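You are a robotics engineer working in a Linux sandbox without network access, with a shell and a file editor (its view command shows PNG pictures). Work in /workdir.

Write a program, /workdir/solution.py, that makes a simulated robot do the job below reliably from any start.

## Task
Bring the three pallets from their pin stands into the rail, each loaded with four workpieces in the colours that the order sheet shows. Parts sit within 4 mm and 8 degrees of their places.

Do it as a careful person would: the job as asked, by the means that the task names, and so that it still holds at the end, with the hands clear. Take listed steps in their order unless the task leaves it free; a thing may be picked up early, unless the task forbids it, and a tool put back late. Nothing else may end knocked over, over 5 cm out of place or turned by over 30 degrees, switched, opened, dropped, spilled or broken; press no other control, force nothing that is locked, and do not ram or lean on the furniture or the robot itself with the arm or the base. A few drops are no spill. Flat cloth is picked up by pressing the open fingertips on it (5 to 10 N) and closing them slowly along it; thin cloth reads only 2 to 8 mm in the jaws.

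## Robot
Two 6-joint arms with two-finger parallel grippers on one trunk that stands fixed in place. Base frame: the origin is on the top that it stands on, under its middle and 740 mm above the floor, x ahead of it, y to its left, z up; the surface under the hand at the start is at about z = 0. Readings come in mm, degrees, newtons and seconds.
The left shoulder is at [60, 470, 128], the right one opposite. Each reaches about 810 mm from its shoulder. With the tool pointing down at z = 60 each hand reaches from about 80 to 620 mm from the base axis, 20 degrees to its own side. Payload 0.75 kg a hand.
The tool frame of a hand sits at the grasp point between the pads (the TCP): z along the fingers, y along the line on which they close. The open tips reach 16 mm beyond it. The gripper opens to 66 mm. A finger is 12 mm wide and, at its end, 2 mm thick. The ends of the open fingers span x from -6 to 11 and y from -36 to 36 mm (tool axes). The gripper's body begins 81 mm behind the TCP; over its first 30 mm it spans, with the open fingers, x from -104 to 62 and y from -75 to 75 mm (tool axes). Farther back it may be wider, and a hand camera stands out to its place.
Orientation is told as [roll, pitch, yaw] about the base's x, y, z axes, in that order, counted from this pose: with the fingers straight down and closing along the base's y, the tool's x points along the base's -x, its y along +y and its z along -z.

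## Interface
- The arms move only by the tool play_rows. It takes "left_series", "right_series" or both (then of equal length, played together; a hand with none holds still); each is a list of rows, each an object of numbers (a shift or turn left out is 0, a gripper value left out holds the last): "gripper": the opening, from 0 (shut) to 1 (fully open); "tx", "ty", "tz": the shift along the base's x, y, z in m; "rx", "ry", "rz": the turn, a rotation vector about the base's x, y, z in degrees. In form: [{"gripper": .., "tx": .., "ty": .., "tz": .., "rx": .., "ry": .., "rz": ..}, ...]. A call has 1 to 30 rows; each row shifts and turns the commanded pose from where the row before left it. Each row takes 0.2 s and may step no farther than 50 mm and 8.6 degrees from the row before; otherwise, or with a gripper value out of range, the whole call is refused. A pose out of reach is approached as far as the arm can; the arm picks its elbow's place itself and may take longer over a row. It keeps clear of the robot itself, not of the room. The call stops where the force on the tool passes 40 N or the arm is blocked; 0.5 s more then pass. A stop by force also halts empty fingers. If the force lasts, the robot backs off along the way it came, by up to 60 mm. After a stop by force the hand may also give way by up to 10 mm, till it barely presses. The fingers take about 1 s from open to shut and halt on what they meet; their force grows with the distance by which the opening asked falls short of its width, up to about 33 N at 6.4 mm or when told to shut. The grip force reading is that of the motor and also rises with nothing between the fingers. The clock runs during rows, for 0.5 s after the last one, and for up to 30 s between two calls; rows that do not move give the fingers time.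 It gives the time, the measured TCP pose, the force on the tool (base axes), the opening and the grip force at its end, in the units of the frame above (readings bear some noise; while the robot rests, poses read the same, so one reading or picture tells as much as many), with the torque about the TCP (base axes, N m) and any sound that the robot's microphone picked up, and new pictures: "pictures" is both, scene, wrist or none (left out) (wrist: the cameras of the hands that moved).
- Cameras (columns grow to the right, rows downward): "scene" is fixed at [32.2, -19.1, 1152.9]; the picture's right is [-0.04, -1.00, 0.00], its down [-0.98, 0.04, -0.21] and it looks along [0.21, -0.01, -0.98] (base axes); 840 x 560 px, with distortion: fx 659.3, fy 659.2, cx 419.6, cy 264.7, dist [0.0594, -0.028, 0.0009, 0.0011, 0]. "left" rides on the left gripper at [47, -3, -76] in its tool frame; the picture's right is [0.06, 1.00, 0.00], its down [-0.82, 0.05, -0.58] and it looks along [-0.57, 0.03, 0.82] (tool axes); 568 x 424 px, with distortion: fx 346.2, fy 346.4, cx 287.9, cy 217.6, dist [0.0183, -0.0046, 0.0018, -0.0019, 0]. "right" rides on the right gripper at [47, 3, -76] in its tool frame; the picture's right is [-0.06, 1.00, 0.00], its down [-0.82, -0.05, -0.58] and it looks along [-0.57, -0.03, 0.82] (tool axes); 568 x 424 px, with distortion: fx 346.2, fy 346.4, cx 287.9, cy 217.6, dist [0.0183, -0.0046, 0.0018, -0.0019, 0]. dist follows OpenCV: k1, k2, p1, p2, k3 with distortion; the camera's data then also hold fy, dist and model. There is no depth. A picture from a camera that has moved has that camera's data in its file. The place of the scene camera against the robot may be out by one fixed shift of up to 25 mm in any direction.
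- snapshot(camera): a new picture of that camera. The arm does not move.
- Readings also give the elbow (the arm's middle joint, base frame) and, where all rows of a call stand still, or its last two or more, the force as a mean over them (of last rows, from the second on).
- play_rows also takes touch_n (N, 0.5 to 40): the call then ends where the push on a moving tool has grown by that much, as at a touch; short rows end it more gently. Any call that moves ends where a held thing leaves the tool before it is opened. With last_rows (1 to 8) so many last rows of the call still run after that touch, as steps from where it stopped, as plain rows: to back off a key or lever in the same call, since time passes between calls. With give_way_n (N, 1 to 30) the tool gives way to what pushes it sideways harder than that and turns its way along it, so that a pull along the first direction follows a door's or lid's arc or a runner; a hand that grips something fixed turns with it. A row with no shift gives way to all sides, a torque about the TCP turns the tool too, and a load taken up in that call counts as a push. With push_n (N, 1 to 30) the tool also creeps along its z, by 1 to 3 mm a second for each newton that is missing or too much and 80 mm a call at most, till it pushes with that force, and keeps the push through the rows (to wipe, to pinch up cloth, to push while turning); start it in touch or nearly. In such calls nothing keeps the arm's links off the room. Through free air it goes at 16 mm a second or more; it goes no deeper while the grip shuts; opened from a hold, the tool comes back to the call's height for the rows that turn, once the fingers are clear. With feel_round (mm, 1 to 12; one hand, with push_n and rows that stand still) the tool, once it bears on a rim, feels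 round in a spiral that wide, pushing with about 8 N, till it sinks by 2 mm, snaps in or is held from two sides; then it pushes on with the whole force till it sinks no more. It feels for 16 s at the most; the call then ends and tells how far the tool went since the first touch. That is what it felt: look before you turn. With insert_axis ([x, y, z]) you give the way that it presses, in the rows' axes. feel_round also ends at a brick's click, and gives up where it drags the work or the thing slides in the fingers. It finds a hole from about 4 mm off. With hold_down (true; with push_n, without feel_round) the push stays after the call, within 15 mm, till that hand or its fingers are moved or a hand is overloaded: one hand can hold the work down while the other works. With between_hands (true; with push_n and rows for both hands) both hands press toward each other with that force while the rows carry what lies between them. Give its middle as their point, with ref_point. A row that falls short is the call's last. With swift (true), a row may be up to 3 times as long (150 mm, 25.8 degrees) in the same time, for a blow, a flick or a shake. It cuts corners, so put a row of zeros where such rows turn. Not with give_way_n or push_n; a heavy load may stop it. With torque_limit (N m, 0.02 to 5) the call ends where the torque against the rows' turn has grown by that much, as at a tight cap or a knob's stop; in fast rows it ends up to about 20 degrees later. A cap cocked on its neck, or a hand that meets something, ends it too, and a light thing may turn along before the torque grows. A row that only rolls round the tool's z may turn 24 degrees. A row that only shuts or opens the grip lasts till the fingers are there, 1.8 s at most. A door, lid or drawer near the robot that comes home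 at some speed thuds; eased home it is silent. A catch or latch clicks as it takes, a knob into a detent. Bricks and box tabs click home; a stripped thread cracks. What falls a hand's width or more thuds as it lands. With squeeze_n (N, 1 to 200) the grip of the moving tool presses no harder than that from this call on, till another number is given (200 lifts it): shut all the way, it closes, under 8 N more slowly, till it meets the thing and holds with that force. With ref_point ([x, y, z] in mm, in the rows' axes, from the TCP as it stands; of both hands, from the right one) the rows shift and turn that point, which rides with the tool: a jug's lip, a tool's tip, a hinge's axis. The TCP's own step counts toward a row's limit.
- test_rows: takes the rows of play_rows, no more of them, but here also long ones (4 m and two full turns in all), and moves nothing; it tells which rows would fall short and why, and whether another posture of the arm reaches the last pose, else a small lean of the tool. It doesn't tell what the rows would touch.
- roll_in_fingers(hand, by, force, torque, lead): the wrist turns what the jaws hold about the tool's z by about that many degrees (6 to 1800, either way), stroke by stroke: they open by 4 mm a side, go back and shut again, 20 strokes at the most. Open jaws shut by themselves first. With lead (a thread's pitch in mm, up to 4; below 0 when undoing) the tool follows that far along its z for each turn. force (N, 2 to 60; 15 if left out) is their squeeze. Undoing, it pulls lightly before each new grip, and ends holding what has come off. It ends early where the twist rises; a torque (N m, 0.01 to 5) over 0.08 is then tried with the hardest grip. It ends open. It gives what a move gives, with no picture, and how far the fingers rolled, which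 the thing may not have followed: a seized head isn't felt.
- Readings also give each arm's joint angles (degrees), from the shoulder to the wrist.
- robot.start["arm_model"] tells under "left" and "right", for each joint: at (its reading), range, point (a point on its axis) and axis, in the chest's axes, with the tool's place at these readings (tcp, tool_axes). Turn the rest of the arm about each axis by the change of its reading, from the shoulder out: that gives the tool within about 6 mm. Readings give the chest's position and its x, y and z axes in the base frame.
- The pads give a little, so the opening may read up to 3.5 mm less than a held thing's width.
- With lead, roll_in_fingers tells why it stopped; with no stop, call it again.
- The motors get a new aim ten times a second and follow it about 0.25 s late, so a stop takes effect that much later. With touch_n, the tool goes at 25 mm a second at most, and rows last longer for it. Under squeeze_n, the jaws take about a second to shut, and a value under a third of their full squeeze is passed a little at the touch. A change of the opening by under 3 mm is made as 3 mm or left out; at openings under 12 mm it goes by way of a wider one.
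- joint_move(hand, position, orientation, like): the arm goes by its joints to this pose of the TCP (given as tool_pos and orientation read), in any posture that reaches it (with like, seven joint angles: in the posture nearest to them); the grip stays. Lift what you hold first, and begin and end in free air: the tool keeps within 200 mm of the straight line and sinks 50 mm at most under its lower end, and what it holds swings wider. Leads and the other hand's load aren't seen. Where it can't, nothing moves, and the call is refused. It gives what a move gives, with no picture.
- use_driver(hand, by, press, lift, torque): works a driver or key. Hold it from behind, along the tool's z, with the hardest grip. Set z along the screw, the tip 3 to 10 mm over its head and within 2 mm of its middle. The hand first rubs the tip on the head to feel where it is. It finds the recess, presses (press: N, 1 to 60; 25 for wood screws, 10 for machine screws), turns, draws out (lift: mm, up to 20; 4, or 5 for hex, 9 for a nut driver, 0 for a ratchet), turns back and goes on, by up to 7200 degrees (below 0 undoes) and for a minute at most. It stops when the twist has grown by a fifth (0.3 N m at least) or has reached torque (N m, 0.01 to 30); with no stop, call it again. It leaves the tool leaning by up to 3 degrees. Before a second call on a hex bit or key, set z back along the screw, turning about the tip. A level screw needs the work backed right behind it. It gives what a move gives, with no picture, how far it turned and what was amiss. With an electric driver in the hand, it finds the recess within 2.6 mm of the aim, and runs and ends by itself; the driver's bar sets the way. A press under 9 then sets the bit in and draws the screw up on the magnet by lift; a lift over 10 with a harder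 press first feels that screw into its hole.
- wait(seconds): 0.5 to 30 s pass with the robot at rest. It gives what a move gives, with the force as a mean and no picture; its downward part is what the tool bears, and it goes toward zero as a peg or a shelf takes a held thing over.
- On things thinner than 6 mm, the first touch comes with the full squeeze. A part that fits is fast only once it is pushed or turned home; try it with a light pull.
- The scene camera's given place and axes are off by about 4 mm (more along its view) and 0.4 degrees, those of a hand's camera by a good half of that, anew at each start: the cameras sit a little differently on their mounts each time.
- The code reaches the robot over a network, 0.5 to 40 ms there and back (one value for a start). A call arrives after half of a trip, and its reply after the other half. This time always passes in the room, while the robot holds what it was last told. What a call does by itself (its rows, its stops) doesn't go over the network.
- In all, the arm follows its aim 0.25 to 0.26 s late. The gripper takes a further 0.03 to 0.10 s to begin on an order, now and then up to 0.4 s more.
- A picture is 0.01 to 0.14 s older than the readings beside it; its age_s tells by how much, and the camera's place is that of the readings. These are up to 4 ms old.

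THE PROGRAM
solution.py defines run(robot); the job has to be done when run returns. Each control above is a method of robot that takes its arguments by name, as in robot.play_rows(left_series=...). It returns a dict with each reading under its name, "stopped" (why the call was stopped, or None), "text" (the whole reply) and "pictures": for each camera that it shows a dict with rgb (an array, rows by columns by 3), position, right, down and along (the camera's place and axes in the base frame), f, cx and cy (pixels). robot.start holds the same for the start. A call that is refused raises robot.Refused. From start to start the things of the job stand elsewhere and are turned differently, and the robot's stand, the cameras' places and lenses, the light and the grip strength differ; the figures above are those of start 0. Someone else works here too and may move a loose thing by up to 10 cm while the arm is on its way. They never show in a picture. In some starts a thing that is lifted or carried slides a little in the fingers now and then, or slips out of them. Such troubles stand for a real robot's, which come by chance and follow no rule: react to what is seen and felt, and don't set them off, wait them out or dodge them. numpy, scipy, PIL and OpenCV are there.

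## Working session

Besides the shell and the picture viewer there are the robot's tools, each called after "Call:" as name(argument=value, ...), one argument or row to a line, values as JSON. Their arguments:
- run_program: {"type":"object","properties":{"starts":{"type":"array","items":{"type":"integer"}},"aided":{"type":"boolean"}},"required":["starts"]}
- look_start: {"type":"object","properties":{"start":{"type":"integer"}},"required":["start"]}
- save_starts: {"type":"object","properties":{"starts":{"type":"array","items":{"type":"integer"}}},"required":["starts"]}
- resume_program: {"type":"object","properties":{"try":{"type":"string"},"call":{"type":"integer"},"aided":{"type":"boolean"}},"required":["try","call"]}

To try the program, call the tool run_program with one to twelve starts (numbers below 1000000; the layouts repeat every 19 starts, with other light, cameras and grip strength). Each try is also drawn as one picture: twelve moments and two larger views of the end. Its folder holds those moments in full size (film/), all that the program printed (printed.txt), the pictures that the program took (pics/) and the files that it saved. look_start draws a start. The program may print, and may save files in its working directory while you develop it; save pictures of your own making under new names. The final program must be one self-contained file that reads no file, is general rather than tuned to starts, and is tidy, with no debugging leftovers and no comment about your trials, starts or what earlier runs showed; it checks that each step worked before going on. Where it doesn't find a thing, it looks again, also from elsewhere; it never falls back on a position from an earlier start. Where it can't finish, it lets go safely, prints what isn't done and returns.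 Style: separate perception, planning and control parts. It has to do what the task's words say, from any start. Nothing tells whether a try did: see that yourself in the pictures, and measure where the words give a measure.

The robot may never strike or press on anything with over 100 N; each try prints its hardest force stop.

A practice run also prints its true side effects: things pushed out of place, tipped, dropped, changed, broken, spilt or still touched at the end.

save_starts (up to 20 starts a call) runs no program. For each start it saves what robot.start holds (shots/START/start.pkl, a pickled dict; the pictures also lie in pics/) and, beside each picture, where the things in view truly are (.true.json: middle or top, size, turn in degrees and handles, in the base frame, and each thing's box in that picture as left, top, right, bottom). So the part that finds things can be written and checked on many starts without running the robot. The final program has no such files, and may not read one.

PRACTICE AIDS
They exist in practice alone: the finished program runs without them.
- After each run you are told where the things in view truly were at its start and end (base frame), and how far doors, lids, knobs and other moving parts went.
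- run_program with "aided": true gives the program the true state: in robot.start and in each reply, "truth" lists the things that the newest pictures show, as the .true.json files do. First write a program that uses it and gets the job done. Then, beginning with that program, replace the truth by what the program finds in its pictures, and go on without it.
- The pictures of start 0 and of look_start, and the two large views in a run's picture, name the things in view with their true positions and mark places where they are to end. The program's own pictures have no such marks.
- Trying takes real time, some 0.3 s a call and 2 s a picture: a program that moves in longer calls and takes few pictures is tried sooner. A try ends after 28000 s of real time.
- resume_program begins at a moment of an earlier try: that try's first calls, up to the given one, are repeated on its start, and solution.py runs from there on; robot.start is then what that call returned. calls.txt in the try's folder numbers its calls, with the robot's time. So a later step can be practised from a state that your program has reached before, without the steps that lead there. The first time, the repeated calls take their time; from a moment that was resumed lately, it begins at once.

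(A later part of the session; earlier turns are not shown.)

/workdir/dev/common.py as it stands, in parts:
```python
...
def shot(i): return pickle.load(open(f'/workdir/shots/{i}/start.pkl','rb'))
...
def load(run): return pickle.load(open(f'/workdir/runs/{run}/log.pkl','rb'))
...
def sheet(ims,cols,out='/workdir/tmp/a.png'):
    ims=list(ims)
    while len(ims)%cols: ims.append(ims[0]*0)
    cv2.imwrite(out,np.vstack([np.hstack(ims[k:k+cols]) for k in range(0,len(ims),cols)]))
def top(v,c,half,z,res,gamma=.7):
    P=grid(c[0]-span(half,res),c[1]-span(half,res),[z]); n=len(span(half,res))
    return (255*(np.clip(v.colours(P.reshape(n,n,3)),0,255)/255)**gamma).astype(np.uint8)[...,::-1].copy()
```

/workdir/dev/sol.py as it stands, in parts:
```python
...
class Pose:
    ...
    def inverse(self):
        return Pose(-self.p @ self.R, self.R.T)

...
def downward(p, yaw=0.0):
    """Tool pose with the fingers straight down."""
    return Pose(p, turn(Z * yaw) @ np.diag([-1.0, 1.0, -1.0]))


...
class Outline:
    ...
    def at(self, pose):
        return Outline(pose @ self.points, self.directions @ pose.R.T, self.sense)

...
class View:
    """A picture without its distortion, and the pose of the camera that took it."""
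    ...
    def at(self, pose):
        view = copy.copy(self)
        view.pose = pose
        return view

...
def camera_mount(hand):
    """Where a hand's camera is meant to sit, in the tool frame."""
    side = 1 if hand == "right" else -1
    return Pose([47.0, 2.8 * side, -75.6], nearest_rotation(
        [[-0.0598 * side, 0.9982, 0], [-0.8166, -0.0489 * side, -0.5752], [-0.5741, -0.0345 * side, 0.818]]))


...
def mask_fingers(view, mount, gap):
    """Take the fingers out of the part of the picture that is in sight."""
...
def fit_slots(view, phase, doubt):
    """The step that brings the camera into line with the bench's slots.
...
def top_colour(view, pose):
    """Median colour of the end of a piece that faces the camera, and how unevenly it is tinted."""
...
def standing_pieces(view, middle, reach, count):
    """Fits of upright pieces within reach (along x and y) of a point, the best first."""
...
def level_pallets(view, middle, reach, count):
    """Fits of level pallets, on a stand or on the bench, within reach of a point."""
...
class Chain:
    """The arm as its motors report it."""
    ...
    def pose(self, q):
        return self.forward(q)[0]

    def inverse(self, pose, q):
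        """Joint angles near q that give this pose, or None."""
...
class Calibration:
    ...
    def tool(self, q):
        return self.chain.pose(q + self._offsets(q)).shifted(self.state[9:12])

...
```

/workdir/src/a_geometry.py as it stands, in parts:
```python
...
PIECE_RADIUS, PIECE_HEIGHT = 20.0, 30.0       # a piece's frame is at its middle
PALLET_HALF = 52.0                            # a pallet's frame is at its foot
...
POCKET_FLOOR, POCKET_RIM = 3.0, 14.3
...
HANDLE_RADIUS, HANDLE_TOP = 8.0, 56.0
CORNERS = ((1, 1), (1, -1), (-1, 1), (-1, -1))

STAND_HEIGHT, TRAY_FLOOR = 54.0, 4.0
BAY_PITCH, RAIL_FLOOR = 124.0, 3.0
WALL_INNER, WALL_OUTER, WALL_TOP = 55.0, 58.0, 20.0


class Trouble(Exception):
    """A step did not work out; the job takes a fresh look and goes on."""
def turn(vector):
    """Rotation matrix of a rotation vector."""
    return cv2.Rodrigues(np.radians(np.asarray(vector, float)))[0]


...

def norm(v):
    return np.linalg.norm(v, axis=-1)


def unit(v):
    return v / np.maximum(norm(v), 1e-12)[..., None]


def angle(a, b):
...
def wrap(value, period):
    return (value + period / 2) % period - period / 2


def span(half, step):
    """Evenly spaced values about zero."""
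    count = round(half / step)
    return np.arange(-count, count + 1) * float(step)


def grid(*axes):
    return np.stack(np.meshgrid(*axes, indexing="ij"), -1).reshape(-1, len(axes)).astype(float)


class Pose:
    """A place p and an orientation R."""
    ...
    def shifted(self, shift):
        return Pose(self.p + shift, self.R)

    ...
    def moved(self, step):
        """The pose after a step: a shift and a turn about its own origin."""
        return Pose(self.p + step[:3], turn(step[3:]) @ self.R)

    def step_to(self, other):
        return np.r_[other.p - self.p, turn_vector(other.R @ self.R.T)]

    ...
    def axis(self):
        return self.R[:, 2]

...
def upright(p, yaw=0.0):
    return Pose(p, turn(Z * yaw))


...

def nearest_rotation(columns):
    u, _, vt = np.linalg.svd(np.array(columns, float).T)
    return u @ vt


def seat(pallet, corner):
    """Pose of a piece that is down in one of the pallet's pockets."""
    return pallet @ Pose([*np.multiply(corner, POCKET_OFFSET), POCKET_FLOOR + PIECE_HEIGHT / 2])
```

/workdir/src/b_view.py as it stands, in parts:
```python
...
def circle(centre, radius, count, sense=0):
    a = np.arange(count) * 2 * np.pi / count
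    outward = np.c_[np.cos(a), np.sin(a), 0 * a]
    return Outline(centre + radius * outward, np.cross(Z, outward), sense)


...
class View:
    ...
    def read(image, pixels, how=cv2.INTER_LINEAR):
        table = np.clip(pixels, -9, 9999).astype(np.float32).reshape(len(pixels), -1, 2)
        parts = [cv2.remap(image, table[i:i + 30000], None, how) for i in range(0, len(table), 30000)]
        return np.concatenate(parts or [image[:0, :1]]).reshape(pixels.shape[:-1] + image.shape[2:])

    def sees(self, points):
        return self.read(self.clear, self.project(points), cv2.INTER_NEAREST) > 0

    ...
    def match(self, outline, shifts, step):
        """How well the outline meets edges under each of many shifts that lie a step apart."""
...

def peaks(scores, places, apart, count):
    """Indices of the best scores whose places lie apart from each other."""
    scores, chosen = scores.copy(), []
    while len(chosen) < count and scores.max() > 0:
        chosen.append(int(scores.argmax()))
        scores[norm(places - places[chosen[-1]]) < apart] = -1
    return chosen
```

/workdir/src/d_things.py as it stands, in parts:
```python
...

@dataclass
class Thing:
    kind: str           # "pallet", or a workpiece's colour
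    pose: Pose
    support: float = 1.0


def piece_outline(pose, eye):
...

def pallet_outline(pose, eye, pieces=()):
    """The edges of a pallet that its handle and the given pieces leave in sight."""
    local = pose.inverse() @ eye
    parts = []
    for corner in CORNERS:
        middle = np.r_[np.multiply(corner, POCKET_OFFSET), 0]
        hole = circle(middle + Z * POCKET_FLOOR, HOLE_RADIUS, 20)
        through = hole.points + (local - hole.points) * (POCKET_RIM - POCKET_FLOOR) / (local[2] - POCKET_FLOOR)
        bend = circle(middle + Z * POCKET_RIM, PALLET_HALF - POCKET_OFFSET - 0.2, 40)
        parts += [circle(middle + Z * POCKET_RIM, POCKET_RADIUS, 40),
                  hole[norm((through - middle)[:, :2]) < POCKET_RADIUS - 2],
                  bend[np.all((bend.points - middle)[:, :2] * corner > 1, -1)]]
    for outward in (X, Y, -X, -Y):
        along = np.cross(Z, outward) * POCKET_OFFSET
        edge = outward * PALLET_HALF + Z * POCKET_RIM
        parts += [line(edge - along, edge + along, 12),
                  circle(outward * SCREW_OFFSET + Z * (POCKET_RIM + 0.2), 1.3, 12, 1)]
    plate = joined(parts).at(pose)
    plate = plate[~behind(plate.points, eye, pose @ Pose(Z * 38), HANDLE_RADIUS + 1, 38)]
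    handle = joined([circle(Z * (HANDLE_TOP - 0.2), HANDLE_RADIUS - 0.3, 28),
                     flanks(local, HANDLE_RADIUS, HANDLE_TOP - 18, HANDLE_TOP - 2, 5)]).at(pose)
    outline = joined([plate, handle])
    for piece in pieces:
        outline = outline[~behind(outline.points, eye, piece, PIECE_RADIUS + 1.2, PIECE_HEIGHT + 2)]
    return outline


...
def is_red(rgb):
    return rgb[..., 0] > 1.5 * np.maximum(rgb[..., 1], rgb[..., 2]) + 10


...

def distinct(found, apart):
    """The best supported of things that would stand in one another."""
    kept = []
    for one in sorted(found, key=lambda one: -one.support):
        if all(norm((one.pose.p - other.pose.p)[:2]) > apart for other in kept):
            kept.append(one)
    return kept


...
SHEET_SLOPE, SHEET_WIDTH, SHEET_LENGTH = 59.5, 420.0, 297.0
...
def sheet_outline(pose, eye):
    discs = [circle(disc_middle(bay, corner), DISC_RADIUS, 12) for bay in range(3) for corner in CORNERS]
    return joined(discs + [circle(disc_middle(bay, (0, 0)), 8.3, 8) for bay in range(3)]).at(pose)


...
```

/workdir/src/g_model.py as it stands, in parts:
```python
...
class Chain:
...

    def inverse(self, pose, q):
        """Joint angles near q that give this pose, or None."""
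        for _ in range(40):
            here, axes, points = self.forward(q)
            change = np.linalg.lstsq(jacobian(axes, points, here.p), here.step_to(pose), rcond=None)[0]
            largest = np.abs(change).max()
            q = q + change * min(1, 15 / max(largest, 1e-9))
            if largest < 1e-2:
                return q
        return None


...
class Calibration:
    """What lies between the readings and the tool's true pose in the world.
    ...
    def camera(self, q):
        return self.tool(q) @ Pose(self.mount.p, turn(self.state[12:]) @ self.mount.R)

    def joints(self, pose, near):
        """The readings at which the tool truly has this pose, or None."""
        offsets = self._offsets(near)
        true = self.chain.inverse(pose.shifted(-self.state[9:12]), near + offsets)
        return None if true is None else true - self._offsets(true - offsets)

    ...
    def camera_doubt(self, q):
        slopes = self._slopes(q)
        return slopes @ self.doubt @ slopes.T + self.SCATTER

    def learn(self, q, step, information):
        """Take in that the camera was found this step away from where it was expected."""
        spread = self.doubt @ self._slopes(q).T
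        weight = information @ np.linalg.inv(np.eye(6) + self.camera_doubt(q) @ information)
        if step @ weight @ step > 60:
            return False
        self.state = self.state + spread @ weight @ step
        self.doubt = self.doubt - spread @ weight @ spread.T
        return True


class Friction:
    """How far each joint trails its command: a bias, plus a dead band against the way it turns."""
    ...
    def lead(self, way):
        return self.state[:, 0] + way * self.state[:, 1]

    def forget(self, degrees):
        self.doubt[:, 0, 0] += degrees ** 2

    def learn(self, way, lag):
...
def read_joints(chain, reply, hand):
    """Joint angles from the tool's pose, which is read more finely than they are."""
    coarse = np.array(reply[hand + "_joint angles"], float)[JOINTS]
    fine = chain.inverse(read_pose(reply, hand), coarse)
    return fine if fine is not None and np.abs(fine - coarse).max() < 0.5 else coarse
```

View /workdir/tmp/a.png

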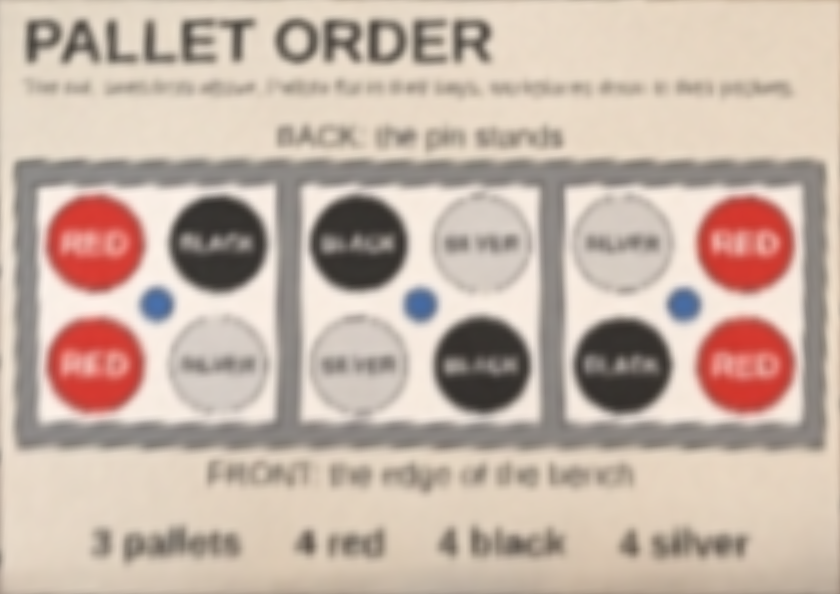

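```bash
cd /workdir/dev; python - <<'E'
from common import *
s=shot(0); ch=Chain(s,'left'); print(ch.limits, ch.points, ch.tool.p, ch.home)
for z in (30,60,100,120,140,170,200,230):
    q=ch.home; out=[]
    for r in range(400,640,2):
        q2=ch.inverse(downward([60+r*.6,470-r*.8,z],0),q)
        if q2 is None or (q2<ch.limits[:,0]).any() or (q2>ch.limits[:,1]).any(): break
        q=q2
        if r in(520,550,566): out.append((r,q[[1,2,4]].round()))
    print(z,r-2,q.round(),out)
for z in (30,100,170):
    q=ch.home
    for r in range(400,0,-2):
        q2=ch.inverse(downward([60+r*.6,470-r*.8,z],0),q)
        if q2 is None or (q2<ch.limits[:,0]).any() or (q2>ch.limits[:,1]).any(): break
        q=q2
    print('min',z,r,q)
for i in range(19):
    s=shot(i); print(i,s['left_tool_pos'],s['left_orientation'],s['right_tool_pos'],s['right_orientation'])
E
grep -n "touch\|after" /workdir/runs/004_start0/printed.txt | tail; tail -12 /workdir/runs/004_start0/printed.txt | cut -c1-400
```

```text
[[-175.00  175.00]
 [-104.00   70.00]
 [   2.00  178.00]
 [-175.00  175.00]
 [-105.00  126.00]
 [-175.00  175.00]] [[  60.00  470.00   80.00]
 [  60.00  470.00  128.00]
 [  21.10  477.90  431.30]
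 [ 213.70  438.70  468.50]
 [ 310.00  419.10  487.10]
 [ 308.10  419.50  382.30]] [ 306.50  419.90  287.40] [ 11.51 -18.68  97.96  -0.04 101.77  11.40]
30 596 [ 53.00  65.00  19.00   0.00  96.00  53.00] [(520, array([ 39.00,  69.00,  72.00])), (550, array([ 46.00,  56.00,  78.00])), (566, array([ 50.00,  48.00,  82.00]))]
60 590 [ 53.00  62.00  19.00   0.00  99.00  53.00] [(520, array([ 37.00,  67.00,  76.00])), (550, array([ 44.00,  53.00,  82.00])), (566, array([ 49.00,  44.00,  87.00]))]
100 580 [  53.00   59.00   18.00    0.00  103.00   53.00] [(520, array([ 35.00,  62.00,  83.00])), (550, array([ 44.00,  47.00,  89.00])), (566, array([ 49.00,  36.00,  94.00]))]
120 574 [  53.00   57.00   17.00    0.00  106.00   53.00] [(520, array([ 35.00,  59.00,  86.00])), (550, array([ 44.00,  43.00,  93.00])), (566, array([ 51.00,  30.00,  99.00]))]
140 566 [  53.00   54.00   20.00    0.00  106.00   53.00] [(520, array([ 35.00,  55.00,  90.00])), (550, array([ 44.00,  38.00,  98.00])), (566, array([  54.00,   20.00,  106.00]))]
170 554 [  53.00   51.00   19.00    0.00  110.00   53.00] [(520, array([ 35.00,  49.00,  96.00])), (550, array([  48.00,   26.00,  106.00]))]
200 540 [  53.00   48.00   19.00    0.00  113.00   53.00] [(520, array([  37.00,   40.00,  103.00]))]
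230 524 [  53.00   45.00   19.00    0.00  116.00   53.00] [(520, array([  42.00,   26.00,  113.00]))]
min 30 2 [ 50.28 -87.19 171.92   0.03  95.29  50.24]
min 100 2 [ 50.27 -82.23 158.31   0.03 103.94  50.23]
min 170 2 [ 50.26 -75.97 144.21   0.04 111.78  50.23]
0 [306.6, 419.9, 287.3] [0.2, 1.0, 0.0] [411.5, -559.8, 204.0] [0.3, 1.6, -0.3]
1 [266.1, 359.2, 327.9] [0.4, 0.8, -0.1] [394.7, -468.4, 202.3] [-0.1, 1.0, 0.1]
2 [346.9, 468.1, 255.3] [0.0, 1.1, 0.1] [287.2, -4.7, 214.2] [-1.2, 0.6, 0.5]
3 [350.1, 442.2, 325.0] [0.2, 1.0, 0.0] [394.7, -470.1, 202.1] [-0.1, 1.1, 0.2]
4 [324.7, 476.5, 258.9] [-0.1, 1.0, -0.1] [394.3, -469.2, 201.9] [-0.1, 1.2, 0.0]
5 [328.7, 473.9, 243.0] [0.1, 1.0, 0.1] [394.6, -470.0, 201.7] [-0.1, 1.2, -0.1]
6 [281.1, 392.7, 277.6] [0.3, 0.8, 0.0] [411.7, -560.5, 205.1] [0.3, 1.5, -0.1]
7 [284.9, 211.0, 303.1] [0.9, 0.7, -0.1] [286.6, -21.2, 214.6] [-1.2, 0.6, 0.5]
8 [375.2, 396.1, 244.4] [0.3, 1.1, 0.0] [395.0, -470.6, 237.8] [0.0, 1.2, 0.2]
9 [291.4, 366.6, 298.7] [0.5, 0.9, 0.0] [394.9, -469.1, 202.5] [-0.1, 1.1, 0.5]
10 [347.5, 453.9, 261.2] [0.1, 1.1, 0.0] [405.5, -580.7, 202.1] [0.4, 1.5, -0.2]
11 [268.1, 321.9, 334.6] [0.5, 0.7, -0.1] [402.0, -592.2, 206.0] [0.4, 1.5, -0.3]
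12 [297.4, 415.4, 338.4] [0.3, 1.0, 0.0] [394.7, -469.5, 202.0] [0.0, 1.1, -0.2]
13 [261.2, 387.4, 313.5] [0.4, 0.9, 0.0] [394.7, -470.2, 202.1] [0.0, 1.1, -0.3]
14 [362.7, 414.4, 249.5] [0.3, 1.1, 0.0] [394.6, -468.8, 201.9] [-0.1, 1.1, 0.4]
15 [387.5, 386.6, 250.3] [0.3, 1.1, -0.1] [394.4, -469.5, 201.9] [-0.1, 1.1, -0.1]
16 [383.1, 414.2, 268.0] [0.2, 1.2, -0.1] [394.9, -470.0, 202.1] [-0.1, 1.1, 0.3]
17 [279.5, 372.3, 304.7] [0.4, 0.8, -0.1] [394.5, -469.8, 201.9] [0.0, 1.2, 0.3]
18 [285.6, 410.7, 313.5] [0.2, 0.9, 0.1] [395.2, -468.4, 202.0] [-0.1, 1.0, 0.5]
430:319 touch right cmd [ 196.5 -247.   -11.5] [ 2.8  2.3 -3.9] err [-1.  -1.7 28.2] ori [2.5, 1.2, -3.6] F [0.0, 0.4, 2.2] gap 0.0 24.1 t 612.4 stop stopped in row 7 (right hand): the force on the tool changed by as much as was asked; the commanded pose now lies on the row's line, as far along as the tool got real 1.0
441:320 after right cmd [ 196.5 -247.   -11.5] [ 2.8  2.3 -3.9] err [-2.2 -3.6 28.3] ori [2.0, 1.5, -3.5] F [-1.9, -1.1, 0.3] gap 0.0 24.5 t 613.5 stop None real 0.6
442:321 after right cmd [ 196.5 -247.    -7.5] [ 2.8  2.3 -3.9] err [-4.  -6.5 24.3] ori [1.2, 2.0, -3.6] F [-0.1, 1.3, -4.7] gap 0.0 24.4 t 614.8 stop None real 0.6
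443:322 after right cmd [ 196.5 -247.     0.5] [ 2.8  2.3 -3.9] err [-4.  -6.8 24.8] ori [1.1, 2.1, -3.4] F [-0.6, 0.6, -4.8] gap 0.0 24.5 t 616.6 stop None real 0.8
444:323 after right cmd [ 196.5 -247.    12.5] [ 2.8  2.3 -3.9] err [-4.2 -6.9 24.1] ori [1.1, 2.1, -3.3] F [0.2, 0.1, -5.0] gap 0.0 24.6 t 618.7 stop None real 0.9
445:324 after right cmd [ 196.5 -247.    28.5] [ 2.8  2.3 -3.9] err [-3.8 -6.5 23.4] ori [1.1, 2.1, -3.3] F [0.5, -0.1, -4.6] gap 0.0 24.6 t 621.3 stop None real 1.0
left_wrist_force: [0.4, 1.0, 0.1]
left_moment: [0.01, -0.01, -0.03]
left_finger_gap: 65.7
left_grasp_force: 0.1
left_joint angles: [11.0, -21.7, 0.0, 116.6, 0.3, 85.3, 12.4]
left_elbow: [4.9, 481.2, 428.8]
right_tool_po
320 after right cmd [ 196.5 -247.   -11.5] [ 2.8  2.3 -3.9] err [-2.2 -3.6 28.3] ori [2.0, 1.5, -3.5] F [-1.9, -1.1, 0.3] gap 0.0 24.5 t 613.5 stop None real 0.6
321 after right cmd [ 196.5 -247.    -7.5] [ 2.8  2.3 -3.9] err [-4.  -6.5 24.3] ori [1.2, 2.0, -3.6] F [-0.1, 1.3, -4.7] gap 0.0 24.4 t 614.8 stop None real 0.6
322 after right cmd [ 196.5 -247.     0.5] [ 2.8  2.3 -3.9] err [-4.  -6.8 24.8] ori [1.1, 2.1, -3.4] F [-0.6, 0.6, -4.8] gap 0.0 24.5 t 616.6 stop None real 0.8
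323 after right cmd [ 196.5 -247.    12.5] [ 2.8  2.3 -3.9] err [-4.2 -6.9 24.1] ori [1.1, 2.1, -3.3] F [0.2, 0.1, -5.0] gap 0.0 24.6 t 618.7 stop None real 0.9
324 after right cmd [ 196.5 -247.    28.5] [ 2.8  2.3 -3.9] err [-3.8 -6.5 23.4] ori [1.1, 2.1, -3.3] F [0.5, -0.1, -4.6] gap 0.0 24.6 t 621.3 stop None real 1.0
```

```bash
cd /workdir; python dev/mont.py 004_start0 "92 97 101 106 115 120" tmp/a.png 3 || cat dev/mont.py; ls runs/004_start0/pics | head -50
```

```text
import sys,pickle,cv2,numpy as np
def mont(log,ids,out,cols=3,cam=None,scale=1.0):
    ims=[]
    for i in ids:
        P=log[i][2].get('pictures') or {}
        for c,p in P.items():
            if (cam is None and c!='scene') or c==cam:
                im=p['rgb'][...,::-1].copy()
                if scale!=1: im=cv2.resize(im,None,fx=scale,fy=scale,interpolation=cv2.INTER_CUBIC if scale>1 else cv2.INTER_AREA)
                cv2.putText(im,f'{i} {c}',(5,im.shape[0]-8),0,0.7,(0,255,255),2); ims.append(im)
    while len(ims)%cols: ims.append(ims[0]*0)
    cv2.imwrite(out,np.vstack([np.hstack(ims[k:k+cols]) for k in range(0,len(ims),cols)]))
if __name__=='__main__':
    log=pickle.load(open(sys.argv[1]+'/log.pkl','rb'))
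    mont(log,eval(sys.argv[2]),sys.argv[3],int(sys.argv[4]) if len(sys.argv)>4 else 3,scale=float(sys.argv[5]) if len(sys.argv)>5 else 1.0)
000_left.json
000_left.png
000_right.json
000_right.png
000_scene.json
000_scene.png
120_left.json
120_left.png
126_left.json
126_left.png
128_left.json
128_left.png
131_left.json
131_left.png
136_left.json
136_left.png
139_left.json
139_left.png
146_left.json
146_left.png
146_scene.json
146_scene.png
150_left.json
150_left.png
154_left.json
154_left.png
158_left.json
158_left.png
161_left.json
161_left.png
169_left.json
169_left.png
172_left.json
172_left.png
176_left.json
176_left.png
181_left.json
181_left.png
185_left.json
185_left.png
189_left.json
189_left.png
192_left.json
192_left.png
200_left.json
200_left.png
203_left.json
203_left.png
207_left.json
207_left.pngTraceback (most recent call last):
  File "/workdir/dev/mont.py", line 14, in <module>
    log=pickle.load(open(sys.argv[1]+'/log.pkl','rb'))
                    ~~~~^^^^^^^^^^^^^^^^^^^^^^^^^^^^^
FileNotFoundError: [Errno 2] No such file or directory: '004_start0/log.pkl'
```

```bash
cd /workdir; python dev/mont.py runs/004_start0 "(92,101,106,115,120,128,131,136,143)" tmp/a.png 3 0.8; python - <<'E'
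import pickle
log=pickle.load(open('/workdir/runs/004_start0/log.pkl','rb'))
print([(i,k.get('tag')) for i,(n,k,o) in enumerate(log) if o.get('pictures')][:40])
E
```

```text
[(0, None), (92, 'p1 pic'), (97, 'grip'), (99, 'lift pic'), (101, 'carry pic'), (106, 'hover pic'), (109, 'down pic'), (115, 'look pic'), (119, 'w1 pic'), (123, 'grip'), (126, 'wcarry pic'), (129, 'whover pic'), (136, 'wlow pic'), (139, 'win2 pic'), (143, 'wup2 pic'), (147, 'w1 pic'), (151, 'grip'), (154, 'wcarry pic'), (157, 'whover pic'), (164, 'wlow pic'), (167, 'win2 pic'), (171, 'wup2 pic'), (175, 'w1 pic'), (179, 'grip'), (182, 'wcarry pic'), (185, 'whover pic'), (192, 'wlow pic'), (195, 'win2 pic'), (199, 'wup2 pic'), (203, 'w1 pic'), (207, 'grip'), (210, 'wcarry pic'), (213, 'whover pic'), (220, 'wlow pic'), (223, 'win2 pic'), (227, 'wup2 pic'), (233, 'p1 pic'), (238, 'grip'), (240, 'lift pic'), (242, 'carry pic')]
```

View /workdir/tmp/a.png

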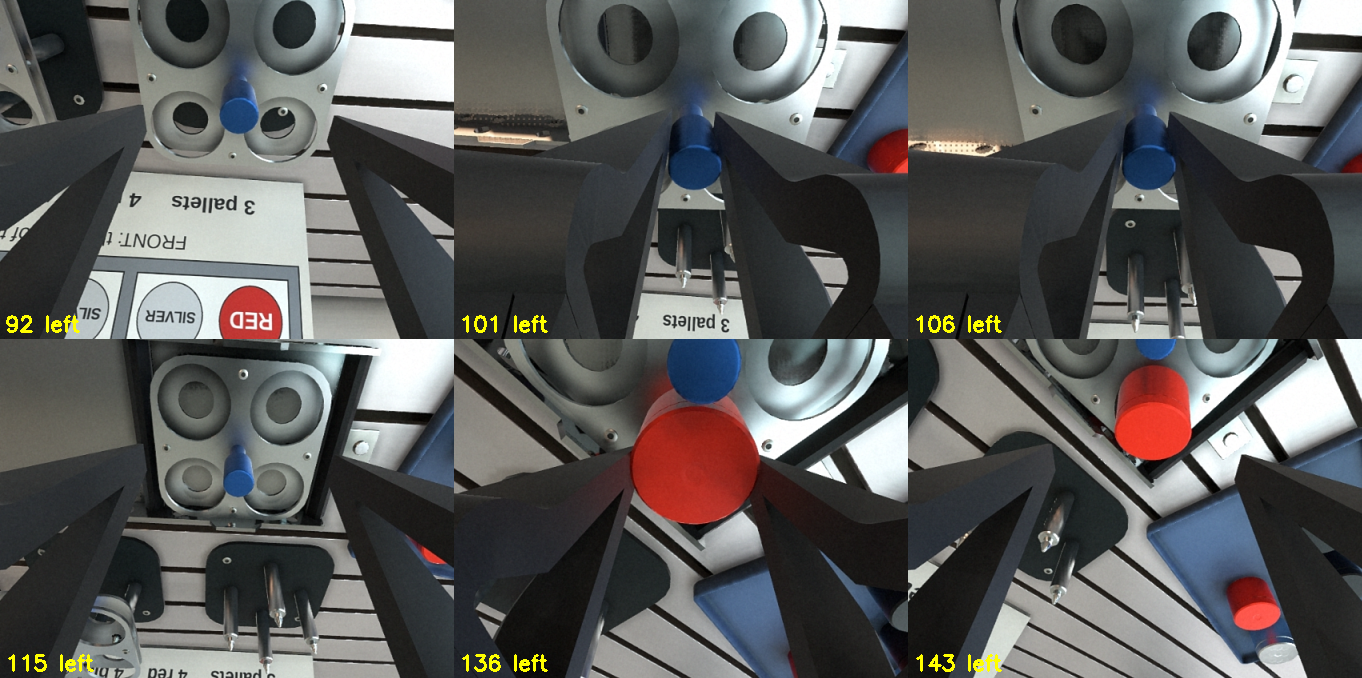

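```bash
cd /workdir/dev; python - <<'E'
from common import *
log=load('004_start0'); S=pickle.load(open('../tmp/scenes.pkl','rb')); v0=S[0][0]
ims=[]
for i,(n,k,o) in enumerate(log):
    p=(o.get('pictures') or {}).get('scene')
    if p is not None and i>0:
        v=View(p).at(v0.pose); ims.append(top(v,[330,75],230,20,.7,.8)); print(i)
        t0=time.time(); F=standing_pieces(v,np.array([330,0,0]),(300,620),60); print(time.time()-t0)
        for f in F: 
            if f.support>.4: print(f.pose.p,'%.2f'%f.support,top_colour(v,f.pose))
        t0=time.time(); F=level_pallets(v,np.array([330,0,0]),(330,620),6); print(time.time()-t0)
        for f in F: print('P',f.pose.p,f.pose.yaw,f.support)
sheet(ims[-2:],2)
E
```

```text
115
1.0206325054168701
[ 329.37  422.79   18.23] 0.95 (array([ 212.91,   58.95,   46.75], dtype=float32), np.float32(0.0036881354))
[ 274.59  505.80   17.47] 0.88 (array([ 238.44,  243.28,  246.72], dtype=float32), np.float32(0.00048206677))
[ 411.22 -294.70   17.25] 0.86 (array([ 17.87,  18.15,  16.99], dtype=float32), np.float32(0.00582396))
[ 343.00  491.35   18.20] 0.86 (array([ 227.21,  233.64,  235.32], dtype=float32), np.float32(0.00052451686))
[ 390.57 -361.08   18.19] 0.85 (array([ 18.71,  18.54,  17.30], dtype=float32), np.float32(0.006443838))
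[ 343.71 -273.62   19.48] 0.84 (array([ 189.32,   39.29,   22.95], dtype=float32), np.float32(0.003513854))
[ 363.62 -206.33   19.27] 0.84 (array([ 119.63,  117.29,  105.53], dtype=float32), np.float32(0.0011931284))
[ 323.24 -340.74   19.52] 0.84 (array([ 198.08,   40.48,   22.49], dtype=float32), np.float32(0.0026938783))
[ 430.54 -226.50   19.81] 0.78 (array([ 125.31,  121.66,  109.43], dtype=float32), np.float32(0.0013150861))
[ 232.13  166.76   19.54] 0.56 (array([ 40.10,  42.80,  42.69], dtype=float32), np.float32(0.013504736))
[456.34 -58.03  19.15] 0.45 (array([ 77.44,  78.71,  73.82], dtype=float32), np.float32(0.04163189))
[ 395.93   52.70   18.96] 0.44 (array([ 45.72,  48.64,  45.59], dtype=float32), np.float32(0.06938819))
[ 624.52  285.36   17.43] 0.44 (array([ 174.62,   77.34,   75.17], dtype=float32), np.float32(0.091657884))
[ 396.24  108.74   18.90] 0.42 (array([ 52.21,  55.75,  53.37], dtype=float32), np.float32(0.057306886))
[397.68 -51.14  17.25] 0.42 (array([ 57.57,  59.88,  57.38], dtype=float32), np.float32(0.058206078))
[601.86 -69.44  18.26] 0.42 (array([ 174.83,   74.92,   71.69], dtype=float32), np.float32(0.093760215))
[ 453.04 -113.07   18.97] 0.42 (array([ 69.82,  70.63,  65.87], dtype=float32), np.float32(0.049197722))
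[ 396.06 -121.28   17.28] 0.41 (array([ 61.68,  63.36,  59.63], dtype=float32), np.float32(0.06532387))
1.7430152893066406
P [ 409.82   75.57   53.71] -0.0817288027952539 0.854320987654321
P [409.86 -84.13  53.60] -0.03989549445798116 0.8472906403940886
P [ 629.36  103.47    2.25] 44.82405720987693 0.32160804020100503
P [ 634.95  245.45    2.94] -37.83951123855918 0.3022670025188917
P [595.78 -36.54  54.59] -42.35631704278647 0.26700251889168763
P [ 238.81  506.96    2.02] -35.237204003542814 0.18114143920595532
256
0.9790835380554199
[ 260.62  436.40   17.79] 0.90 (array([ 35.63,  39.31,  40.22], dtype=float32), np.float32(0.0034139398))
[ 274.23  505.47   17.84] 0.87 (array([ 238.49,  243.51,  247.04], dtype=float32), np.float32(0.0004639825))
[ 390.58 -361.10   18.07] 0.86 (array([ 17.81,  17.52,  16.71], dtype=float32), np.float32(0.0066425055))
[ 323.49 -340.93   18.95] 0.85 (array([ 190.77,   38.56,   21.42], dtype=float32), np.float32(0.0038749736))
[ 343.74 -273.74   19.32] 0.85 (array([ 190.03,   38.99,   22.09], dtype=float32), np.float32(0.0034921514))
[ 363.74 -206.34   19.22] 0.84 (array([ 119.72,  117.33,  105.68], dtype=float32), np.float32(0.001299512))
[ 234.45  171.57   18.99] 0.84 (array([ 128.99,  135.90,  130.93], dtype=float32), np.float32(0.0017042387))
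[ 411.04 -294.60   17.70] 0.84 (array([ 19.04,  18.80,  17.42], dtype=float32), np.float32(0.0061102747))
[ 430.74 -226.63   19.64] 0.79 (array([ 125.06,  121.48,  109.41], dtype=float32), np.float32(0.0011064493))
[ 289.39  171.72   18.76] 0.69 (array([ 23.46,  25.22,  25.31], dtype=float32), np.float32(0.0051755547))
[ 232.98  225.33   19.04] 0.68 (array([ 209.00,   51.51,   37.44], dtype=float32), np.float32(0.0045196307))
[ 290.06  230.97   17.75] 0.58 (array([ 198.30,   44.72,   29.44], dtype=float32), np.float32(0.010074995))
[226.66 -14.96  17.98] 0.46 (array([ 50.27,  53.35,  50.03], dtype=float32), np.float32(0.0095588965))
[  33.87 -499.02   17.99] 0.43 (array([ 58.36,  63.54,  65.91], dtype=float32), np.float32(0.00197431))
[226.71 -75.96  17.36] 0.43 (array([ 52.31,  54.83,  51.88], dtype=float32), np.float32(0.010313441))
[617.81 -70.58  17.47] 0.43 (array([ 171.05,   66.42,   62.84], dtype=float32), np.float32(0.092232585))
[ 610.26  270.66   18.72] 0.43 (array([ 175.17,   76.36,   73.69], dtype=float32), np.float32(0.08834232))
[ 457.72   51.76   18.29] 0.42 (array([ 73.70,  75.32,  70.92], dtype=float32), np.float32(0.038186193))
[ 622.59  139.48   17.79] 0.42 (array([ 165.09,  173.98,  176.50], dtype=float32), np.float32(0.0034664))
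[ 396.16  108.75   18.95] 0.42 (array([ 53.49,  56.83,  54.60], dtype=float32), np.float32(0.059445795))
1.713259220123291
P [ 409.80   75.57   53.63] -0.09001298675078041 0.8592592592592593
P [ 261.76  197.66    3.78] 1.765107263369145 0.45185185185185184
P [ 600.43   97.44   54.57] 46.34066818788505 0.3341708542713568
P [ 635.29  245.62    3.00] -38.15778950589891 0.3123425692695214
P [595.88 -36.34  54.86] -41.84423368221272 0.27386934673366836
P [ 334.87  484.16    1.88] -13.024010446537199 0.22194513715710723
314
0.9934256076812744
[ 260.63  436.41   17.98] 0.90 (array([ 35.76,  39.51,  40.59], dtype=float32), np.float32(0.0034506705))
[ 274.17  505.30   18.06] 0.87 (array([ 238.74,  243.39,  247.10], dtype=float32), np.float32(0.0004595566))
[ 323.23 -340.70   19.48] 0.84 (array([ 195.01,   39.59,   21.93], dtype=float32), np.float32(0.0032521926))
[ 234.46  171.57   19.00] 0.84 (array([ 129.59,  136.29,  131.45], dtype=float32), np.float32(0.0018114013))
[ 390.66 -361.22   18.09] 0.82 (array([ 18.68,  18.64,  17.34], dtype=float32), np.float32(0.0049184663))
[ 343.79 -273.61   19.55] 0.81 (array([ 181.38,   38.20,   22.20], dtype=float32), np.float32(0.0041426956))
[235.04 -22.02  18.88] 0.80 (array([ 22.43,  23.73,  23.61], dtype=float32), np.float32(0.0045019966))
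[ 430.70 -226.71   19.72] 0.80 (array([ 125.60,  122.06,  109.87], dtype=float32), np.float32(0.0012262585))
[288.13 -20.32  18.92] 0.69 (array([ 116.36,  118.47,  109.85], dtype=float32), np.float32(0.0019990737))
[ 289.47  171.71   18.77] 0.65 (array([ 23.68,  25.46,  25.53], dtype=float32), np.float32(0.0046920683))
[ 232.92  225.35   19.09] 0.65 (array([ 208.97,   51.15,   37.15], dtype=float32), np.float32(0.004503649))
[ 290.09  230.81   17.82] 0.58 (array([ 198.77,   44.81,   29.57], dtype=float32), np.float32(0.009913194))
[285.44 -72.82  20.46] 0.55 (array([ 68.51,  70.04,  64.82], dtype=float32), np.float32(0.0050513805))
[227.36 -78.82  19.08] 0.48 (array([ 68.79,  72.32,  69.03], dtype=float32), np.float32(0.0059366855))
[ 625.85  278.27   17.70] 0.46 (array([ 174.59,   72.74,   70.42], dtype=float32), np.float32(0.092387))
[ 395.92   52.66   19.01] 0.44 (array([ 47.16,  49.61,  46.90], dtype=float32), np.float32(0.06649145))
[601.83 -69.48  18.24] 0.43 (array([ 174.58,   74.36,   71.17], dtype=float32), np.float32(0.09392855))
[ 457.81   51.78   18.33] 0.42 (array([ 75.86,  77.38,  72.74], dtype=float32), np.float32(0.03609692))
[ 396.10  108.62   18.99] 0.41 (array([ 55.23,  58.54,  55.63], dtype=float32), np.float32(0.05926755))
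1.71295166015625
P [ 409.83   75.55   53.65] -0.07396325041201511 0.8518518518518519
P [261.05 -47.95   3.61] 2.392585039016647 0.697560975609756
P [ 252.16  189.39   53.70] 1.3592431867987338 0.4345679012345679
P [ 629.42  103.51    2.34] 44.4364787327983 0.31909547738693467
P [ 634.92  245.62    2.91] -38.37178268366115 0.31313131313131315
P [595.70 -36.50  54.92] -40.63773812793266 0.2795969773299748
```

View /workdir/tmp/a.png

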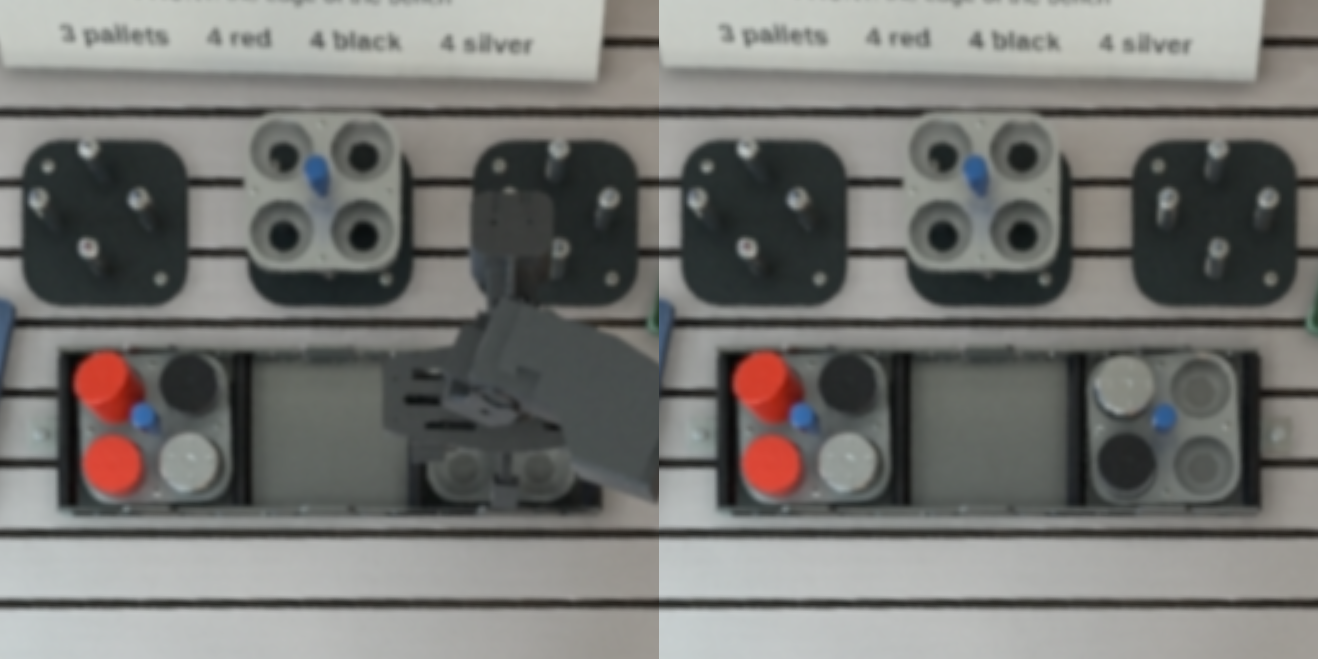

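```bash
cd /workdir; python - <<'E'
import re
p='src/a_geometry.py'; s=open(p).read()
s=s.replace('''STAND_HEIGHT, TRAY_FLOOR = 54.0, 4.0
BAY_PITCH, RAIL_FLOOR = 124.0, 3.0
''','''STAND_HEIGHT, TRAY_FLOOR = 54.0, 4.0
STAND_PITCH, STAND_SETBACK = 160.0, 150.0
BAYS, BAY_PITCH, RAIL_FLOOR = range(3), 124.0, 3.0     # bay 0 is the left one
''')
s=s.replace('''def nearest_rotation(columns):''','''def straight(start, goal, stride):
    """Poses on the straight way to a goal, at most a stride apart and closer at both ends."""
    step = start.step_to(goal)
    count = max(2, int(np.ceil(1.5 * max(norm(step[:3]), 6 * norm(step[3:])) / stride)))
    return [start.moved(step * s * s * (3 - 2 * s)) for s in np.arange(1, count + 1) / count]


def nearest_rotation(columns):''')
s=s.replace('''def norm(v):
    return np.linalg.norm(v, axis=-1)
''','''def norm(v):
    return np.linalg.norm(v, axis=-1)


def apart(a, b):
    """Distance between two points as seen from above."""
    return norm(a[..., :2] - b[..., :2])
''')
s=s.rstrip('\n')+'''


def bay_pose(rail, bay):
    """Pose of a pallet that is flat in the middle of a bay."""
    return Pose(rail + Y * (1 - bay) * BAY_PITCH)


def squared(pose):
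    """The same pallet, told with the quarter turn that is nearest to the rail's."""
    return pose @ upright([0, 0, 0], wrap(pose.yaw, 90) - pose.yaw)


'''
open(p,'w').write(s)

p='src/b_view.py'; s=open(p).read()
s=s.replace('def peaks(scores, places, apart, count):','def peaks(scores, places, spacing, count):').replace('< apart] = -1','< spacing] = -1')
open(p,'w').write(s)

p='src/d_things.py'; s=open(p).read()
s=s.replace('''def distinct(found, apart):''','''def distinct(found, spacing):''').replace('''if all(norm((one.pose.p - other.pose.p)[:2]) > apart for other in kept):''','''if all(apart(one.pose.p, other.pose.p) > spacing for other in kept):''')
s=s.replace('''@dataclass
class Thing:
    kind: str           # "pallet", or a workpiece's colour
    pose: Pose
    support: float = 1.0
''','''@dataclass(eq=False)
class Thing:
    kind: str           # "pallet", or a workpiece's colour
    pose: Pose
''')
s=s.replace('''def pallet_outline(pose, eye, pieces=()):''','''def sunk_piece_outline(pose, eye):
    """What a pocket leaves in sight of a piece."""
    outline = piece_outline(pose, eye)
    return outline[(outline.points - pose.p) @ pose.axis > POCKET_RIM - POCKET_FLOOR - PIECE_HEIGHT / 2 + 1]


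def pallet_outline(pose, eye, pieces=()):''')
s=s.replace('''def distinct(found, spacing):''','''def tumbled_piece(view, near, reach):
    """Fit of a piece within reach of a point, however it lies and whatever it rests on."""
    step = 2.0
    shifts = grid(span(reach, step), span(reach, step), [0, 7, 14, 21, 28])
    tries = []
    for tilt, count in ((0, 1), (18, 6), (36, 12), (54, 16), (72, 20), (90, 12)):
        for heading in np.arange(count) * (180 if tilt == 90 else 360) / count:
            R = turn(Z * heading) @ turn(Y * tilt)
            pose = Pose([*near[:2], resting_height(R[:, 2])], R)
            scores = view.match(piece_outline(pose, view.pose.p)[::3], shifts, step)
            tries.append((scores.max(), pose.shifted(shifts[scores.argmax()])))
    fits = [view.fit(piece_outline, pose, [6, 6, 6, 10, 10, 10], (6, 4, 3, 2, 2))
            for _, pose in sorted(tries, key=lambda one: -one[0])[:10]]
    return max(fits, key=lambda fit: fit.support * min(fit.seen + 0.3, 1))


def resting_height(axis):
    """How far a piece's middle is above its lowest point."""
    return PIECE_HEIGHT / 2 * abs(axis[2]) + PIECE_RADIUS * norm(axis[:2])


def seated_piece(view, pallet, corner):
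    """Fit of the piece in a pocket, if it is right down in it."""
    place = seat(pallet, corner)
    shifts = grid(span(3, 1), span(3, 1), [0])
    start = place.shifted(shifts[view.match(sunk_piece_outline(place, view.pose.p), shifts, 1).argmax()])
    fit = view.fit(sunk_piece_outline, start, [3, 3, 3, 3, 3, 0.01])
    down = abs(fit.pose.p[2] - place.p[2]) < 3 and apart(fit.pose.p, place.p) < 4.5 and fit.pose.tilt < 6
    return fit if down and fit.support > 0.5 and fit.seen > 0.5 else None


def distinct(found, spacing):''')
s=s.replace("for bay in range(3)","for bay in BAYS")
s=s.rstrip('\n')+'''


def hidden_by_sheet(view, sheet, point):
    eye, point = sheet.inverse() @ np.array([view.pose.p, point])
    crossing = eye + (point - eye) * eye[2] / (eye[2] - point[2])
    return point[2] < 0 and 0 < crossing[0] < SHEET_LENGTH and abs(crossing[1]) < SHEET_WIDTH / 2


'''
open(p,'w').write(s)
p='src/g_model.py'; s=open(p).read()
s=s.replace("if step @ weight @ step > 60:","if step @ weight @ step > 35:")
s=s.replace('''    def forget(self, degrees):
        self.doubt[:, 0, 0] += degrees ** 2
''','''    def forget(self, degrees):
        self.doubt += np.diag([degrees, degrees / 10]) ** 2
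''')
open(p,'w').write(s)
E
cat > src/e_survey.py <<'E'
# =============================================================================
# Perception: the whole bench, from the scene camera
# =============================================================================

BENCH_MIDDLE, BENCH_REACH = np.array([340.0, 0.0, 0.0]), (330, 640)


def align_scene(view):
    """The scene camera's pose over the bench and the x of one of its slots, or None."""
    found = fit_slots(view, 0, np.diag([100, 1, 15, 0.5, 0.5, 0.5]) ** 2)
    return found and (view.pose.moved(found[0] * [0, 1, 1, 1, 1, 1]), -found[0][0])


def shade_of(view, pose):
    """Colour of a piece's end, and its brightness against the bench round it."""
    colour = top_colour(view, pose)[0]
    plan, seen = view.plan(pose.p[0] + span(180, 6), pose.p[1] + span(180, 6), 0)
    return colour, colour.mean() / np.percentile(plan[seen], 70)


def colour_of(view, pose):
    colour, shade = shade_of(view, pose)
    return "red" if is_red(colour) else "black" if shade < 0.45 else "silver"


def pocket_content(view, pallet, corner):
    """Colour of what stands in a pocket, or None; an empty one is a little darker than the plate."""
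    colour = top_colour(view, seat(pallet, corner))[0]
    shade = colour.mean() / np.median(view.colours(pallet @ (circle(Z * POCKET_RIM, 40, 4).points)).mean(-1))
    return "red" if is_red(colour) else "black" if shade < 0.42 else "silver" if shade > 0.88 else None


def find_pallets(view, sheet):
    return [Thing("pallet", squared(fit.pose)) for fit in level_pallets(view, BENCH_MIDDLE, BENCH_REACH, 8)
            if fit.support > 0.5 and not hidden_by_sheet(view, sheet, fit.pose @ (Z * HANDLE_TOP))]


def find_pieces(view, sheet, pallets):
    """The upright pieces, in the pallets' pockets and anywhere else."""
    pieces = [Thing(colour, seat(pallet.pose, corner)) for pallet in pallets for corner in CORNERS
              if pallet.pose.p[2] < STAND_HEIGHT / 2 and (colour := pocket_content(view, pallet.pose, corner))]
    return pieces + [Thing(colour_of(view, fit.pose), fit.pose)
                     for fit in standing_pieces(view, BENCH_MIDDLE, BENCH_REACH, 70)
                     if fit.support > 0.6 and not hidden_by_sheet(view, sheet, fit.pose.p + Z * PIECE_HEIGHT / 2)
                     and all(apart(fit.pose.p, pallet.pose.p) > PALLET_HALF + 15 for pallet in pallets)]


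def bare_bench(view):
    """Points on the bench, and how far each is from anything that does not look like bench."""
    step = 5
    xs, ys = BENCH_MIDDLE[0] + span(BENCH_REACH[0], step), span(BENCH_REACH[1], step)
    points = grid(xs, ys, [0]).reshape(len(xs), len(ys), 3)
    colours = ndimage.grey_closing(view.colours(points), (5, 1, 1))
    usual = np.percentile(colours.reshape(-1, 3), 65, axis=0)
    ratio = (colours + 5) / (usual + 5)
    bare = view.sees(points) & (ratio.min(-1) > 0.55) & (ratio.max(-1) < 1.3 * ratio.min(-1))
    return points.reshape(-1, 3), step * ndimage.distance_transform_edt(np.pad(bare, 1))[1:-1, 1:-1].ravel()


E
cat > src/h_arm.py <<'E'
# =============================================================================
# Control: moving, gripping and looking with one arm
# =============================================================================

FULL_OPENING = 66.0
SWIFT, STEADY, GENTLE = 36.0, 14.0, 4.0     # strides, in mm a row
STILL = {"tx": 0.0}


class Arm:
    """One arm, commanded and read in the world frame."""

    DEAD_ZONE = 0.04        # a joint is not turned round for less

    def __init__(self, robot, hand):
        self.robot, self.hand = robot, hand
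        self.chain = Chain(robot.start, hand)
        self.calibration = Calibration(self.chain, camera_mount(hand))
        self.friction = Friction()
        self.slot_phase = None      # set once the arm has found its place among the slots
        self._read(robot.start)
        self.command, self.way, self.adrift = self.q, np.zeros(6), True

    @property
    def pose(self):
        return self.calibration.tool(self.q)

    @property
    def shoulder(self):
        return self.chain.points[1] + self.calibration.state[9:12]

    def reaches(self, pose):
        """Whether the tool gets there with the elbow still bent and no joint near its end."""
        q = self.calibration.joints(pose, self.chain.home)
        return q is not None and q[2] > 27 and self.chain.allows(q, 6)

    def within_reach(self, pose):
        """The pose, drawn toward the shoulder as far as is needed to reach it."""
        inward = unit((self.shoulder - pose.p) * [1, 1, 0])
        for distance in range(0, 120, 4):
            if self.reaches(pose.shifted(inward * distance)):
                return pose.shifted(inward * distance)
        raise Trouble(f"the {self.hand} hand cannot reach that place")

    def move(self, *goals, stride=SWIFT, opening=None, free=True):
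        """Go in straight lines through the goals; gives the shift that is left to the last.

        Each joint is led by its friction.  What is left after a move that
        ends free of any touch corrects that lead.
        """
        poses = [pose for start, goal in zip((self.pose, *goals), goals) for pose in straight(start, goal, stride)]
        first, q, way, commands = self.q, self.q, self.way, []
        for pose in poses:
            aim = self.calibration.joints(pose, q)
            if aim is None or not self.chain.allows(aim, 2):
                raise Trouble(f"the {self.hand} hand cannot follow that way")
            turning = ((aim - q) * way > 0) | (np.abs(aim - q) > self.DEAD_ZONE)
            q, way = np.where(turning, aim, q), np.where(turning, np.sign(aim - q), way)
            commands.append(q + self.friction.lead(way))
        rows = self._rows([self.command, *commands]) + [STILL]
        if opening is not None:
            rows[0]["gripper"] = opening / FULL_OPENING
        self.command, self.way = commands[-1], way
        self._play(rows)
        left = goals[-1].p - self.pose.p
        self.friction.forget(0.03 + 0.012 * np.abs(self.q - first).max())
        if self.adrift:
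            self.command, self.adrift = self.q + self.friction.lead(way), False
        elif free and norm(left) > 30:
            raise Trouble(f"the {self.hand} hand is held up")
        elif free:
            self.friction.learn(way, self.command - self.q)
        return left

    def settle(self, goal, tolerance, tries=3):
        """Creep to a pose until the tool is within a tolerance of it sideways."""
        for _ in range(tries):
            left = goal.p - self.pose.p
            if norm(left[:2]) < tolerance and abs(left[2]) < 2:
                return
            self.move(goal, stride=GENTLE)

    def set_opening(self, opening):
        self._play([{"gripper": opening / FULL_OPENING}, STILL, STILL])
        self.friction.forget(0.15)

    def picture(self):
        """What the hand's camera shows, at the pose where it is reckoned to be."""
        reply = self._play([STILL], pictures="wrist")
        return View(reply["pictures"][self.hand]).at(self.calibration.camera(self.q))

    def look(self):
        """A picture without the fingers; the slots in it refine the calibration."""
        view = self.picture()
        mask_fingers(view, self.calibration.mount, self.gap)
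        if self.slot_phase is not None:
            found = fit_slots(view, self.slot_phase, self.calibration.camera_doubt(self.q))
            if found:
                self.calibration.learn(self.q, *found)
        return view.at(self.calibration.camera(self.q))

    def _rows(self, commands):
        poses, rows = [self.chain.pose(q) for q in commands], []
        for start, end in zip(poses, poses[1:]):
            step = start.step_to(end)
            count = int(max(norm(step[:3]) / 49, norm(step[3:]) / 8.4)) + 1
            values = (np.r_[step[:3] / 1000, step[3:]] / count).tolist()
            rows += [dict(zip(("tx", "ty", "tz", "rx", "ry", "rz"), values)) for _ in range(count)]
        return rows

    def _play(self, rows, **options):
        for i in range(0, len(rows), 30):
            reply = self.robot.play_rows(**{self.hand + "_series": rows[i:i + 30]}, **options)
            self._read(reply)
            if reply["stopped"]:
                self.command, self.way, self.adrift = self.q + self.friction.lead(0), np.zeros(6), True
                raise Trouble(reply["stopped"])
        return reply

    def _read(self, reply):
        self.q = read_joints(self.chain, reply, self.hand)
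        self.gap = reply[self.hand + "_finger_gap"]


E
python - <<'E'
p='/workdir/src/g_model.py'; s=open(p).read()
s=s.replace('''    def inverse(self, pose, q):
        """Joint angles near q''','''    def allows(self, q, margin):
        return np.all((q > self.limits[:, 0] + margin) & (q < self.limits[:, 1] - margin))

    def inverse(self, pose, q):
        """Joint angles near q''')
open(p,'w').write(s)
E
```

```text
(no output)
```

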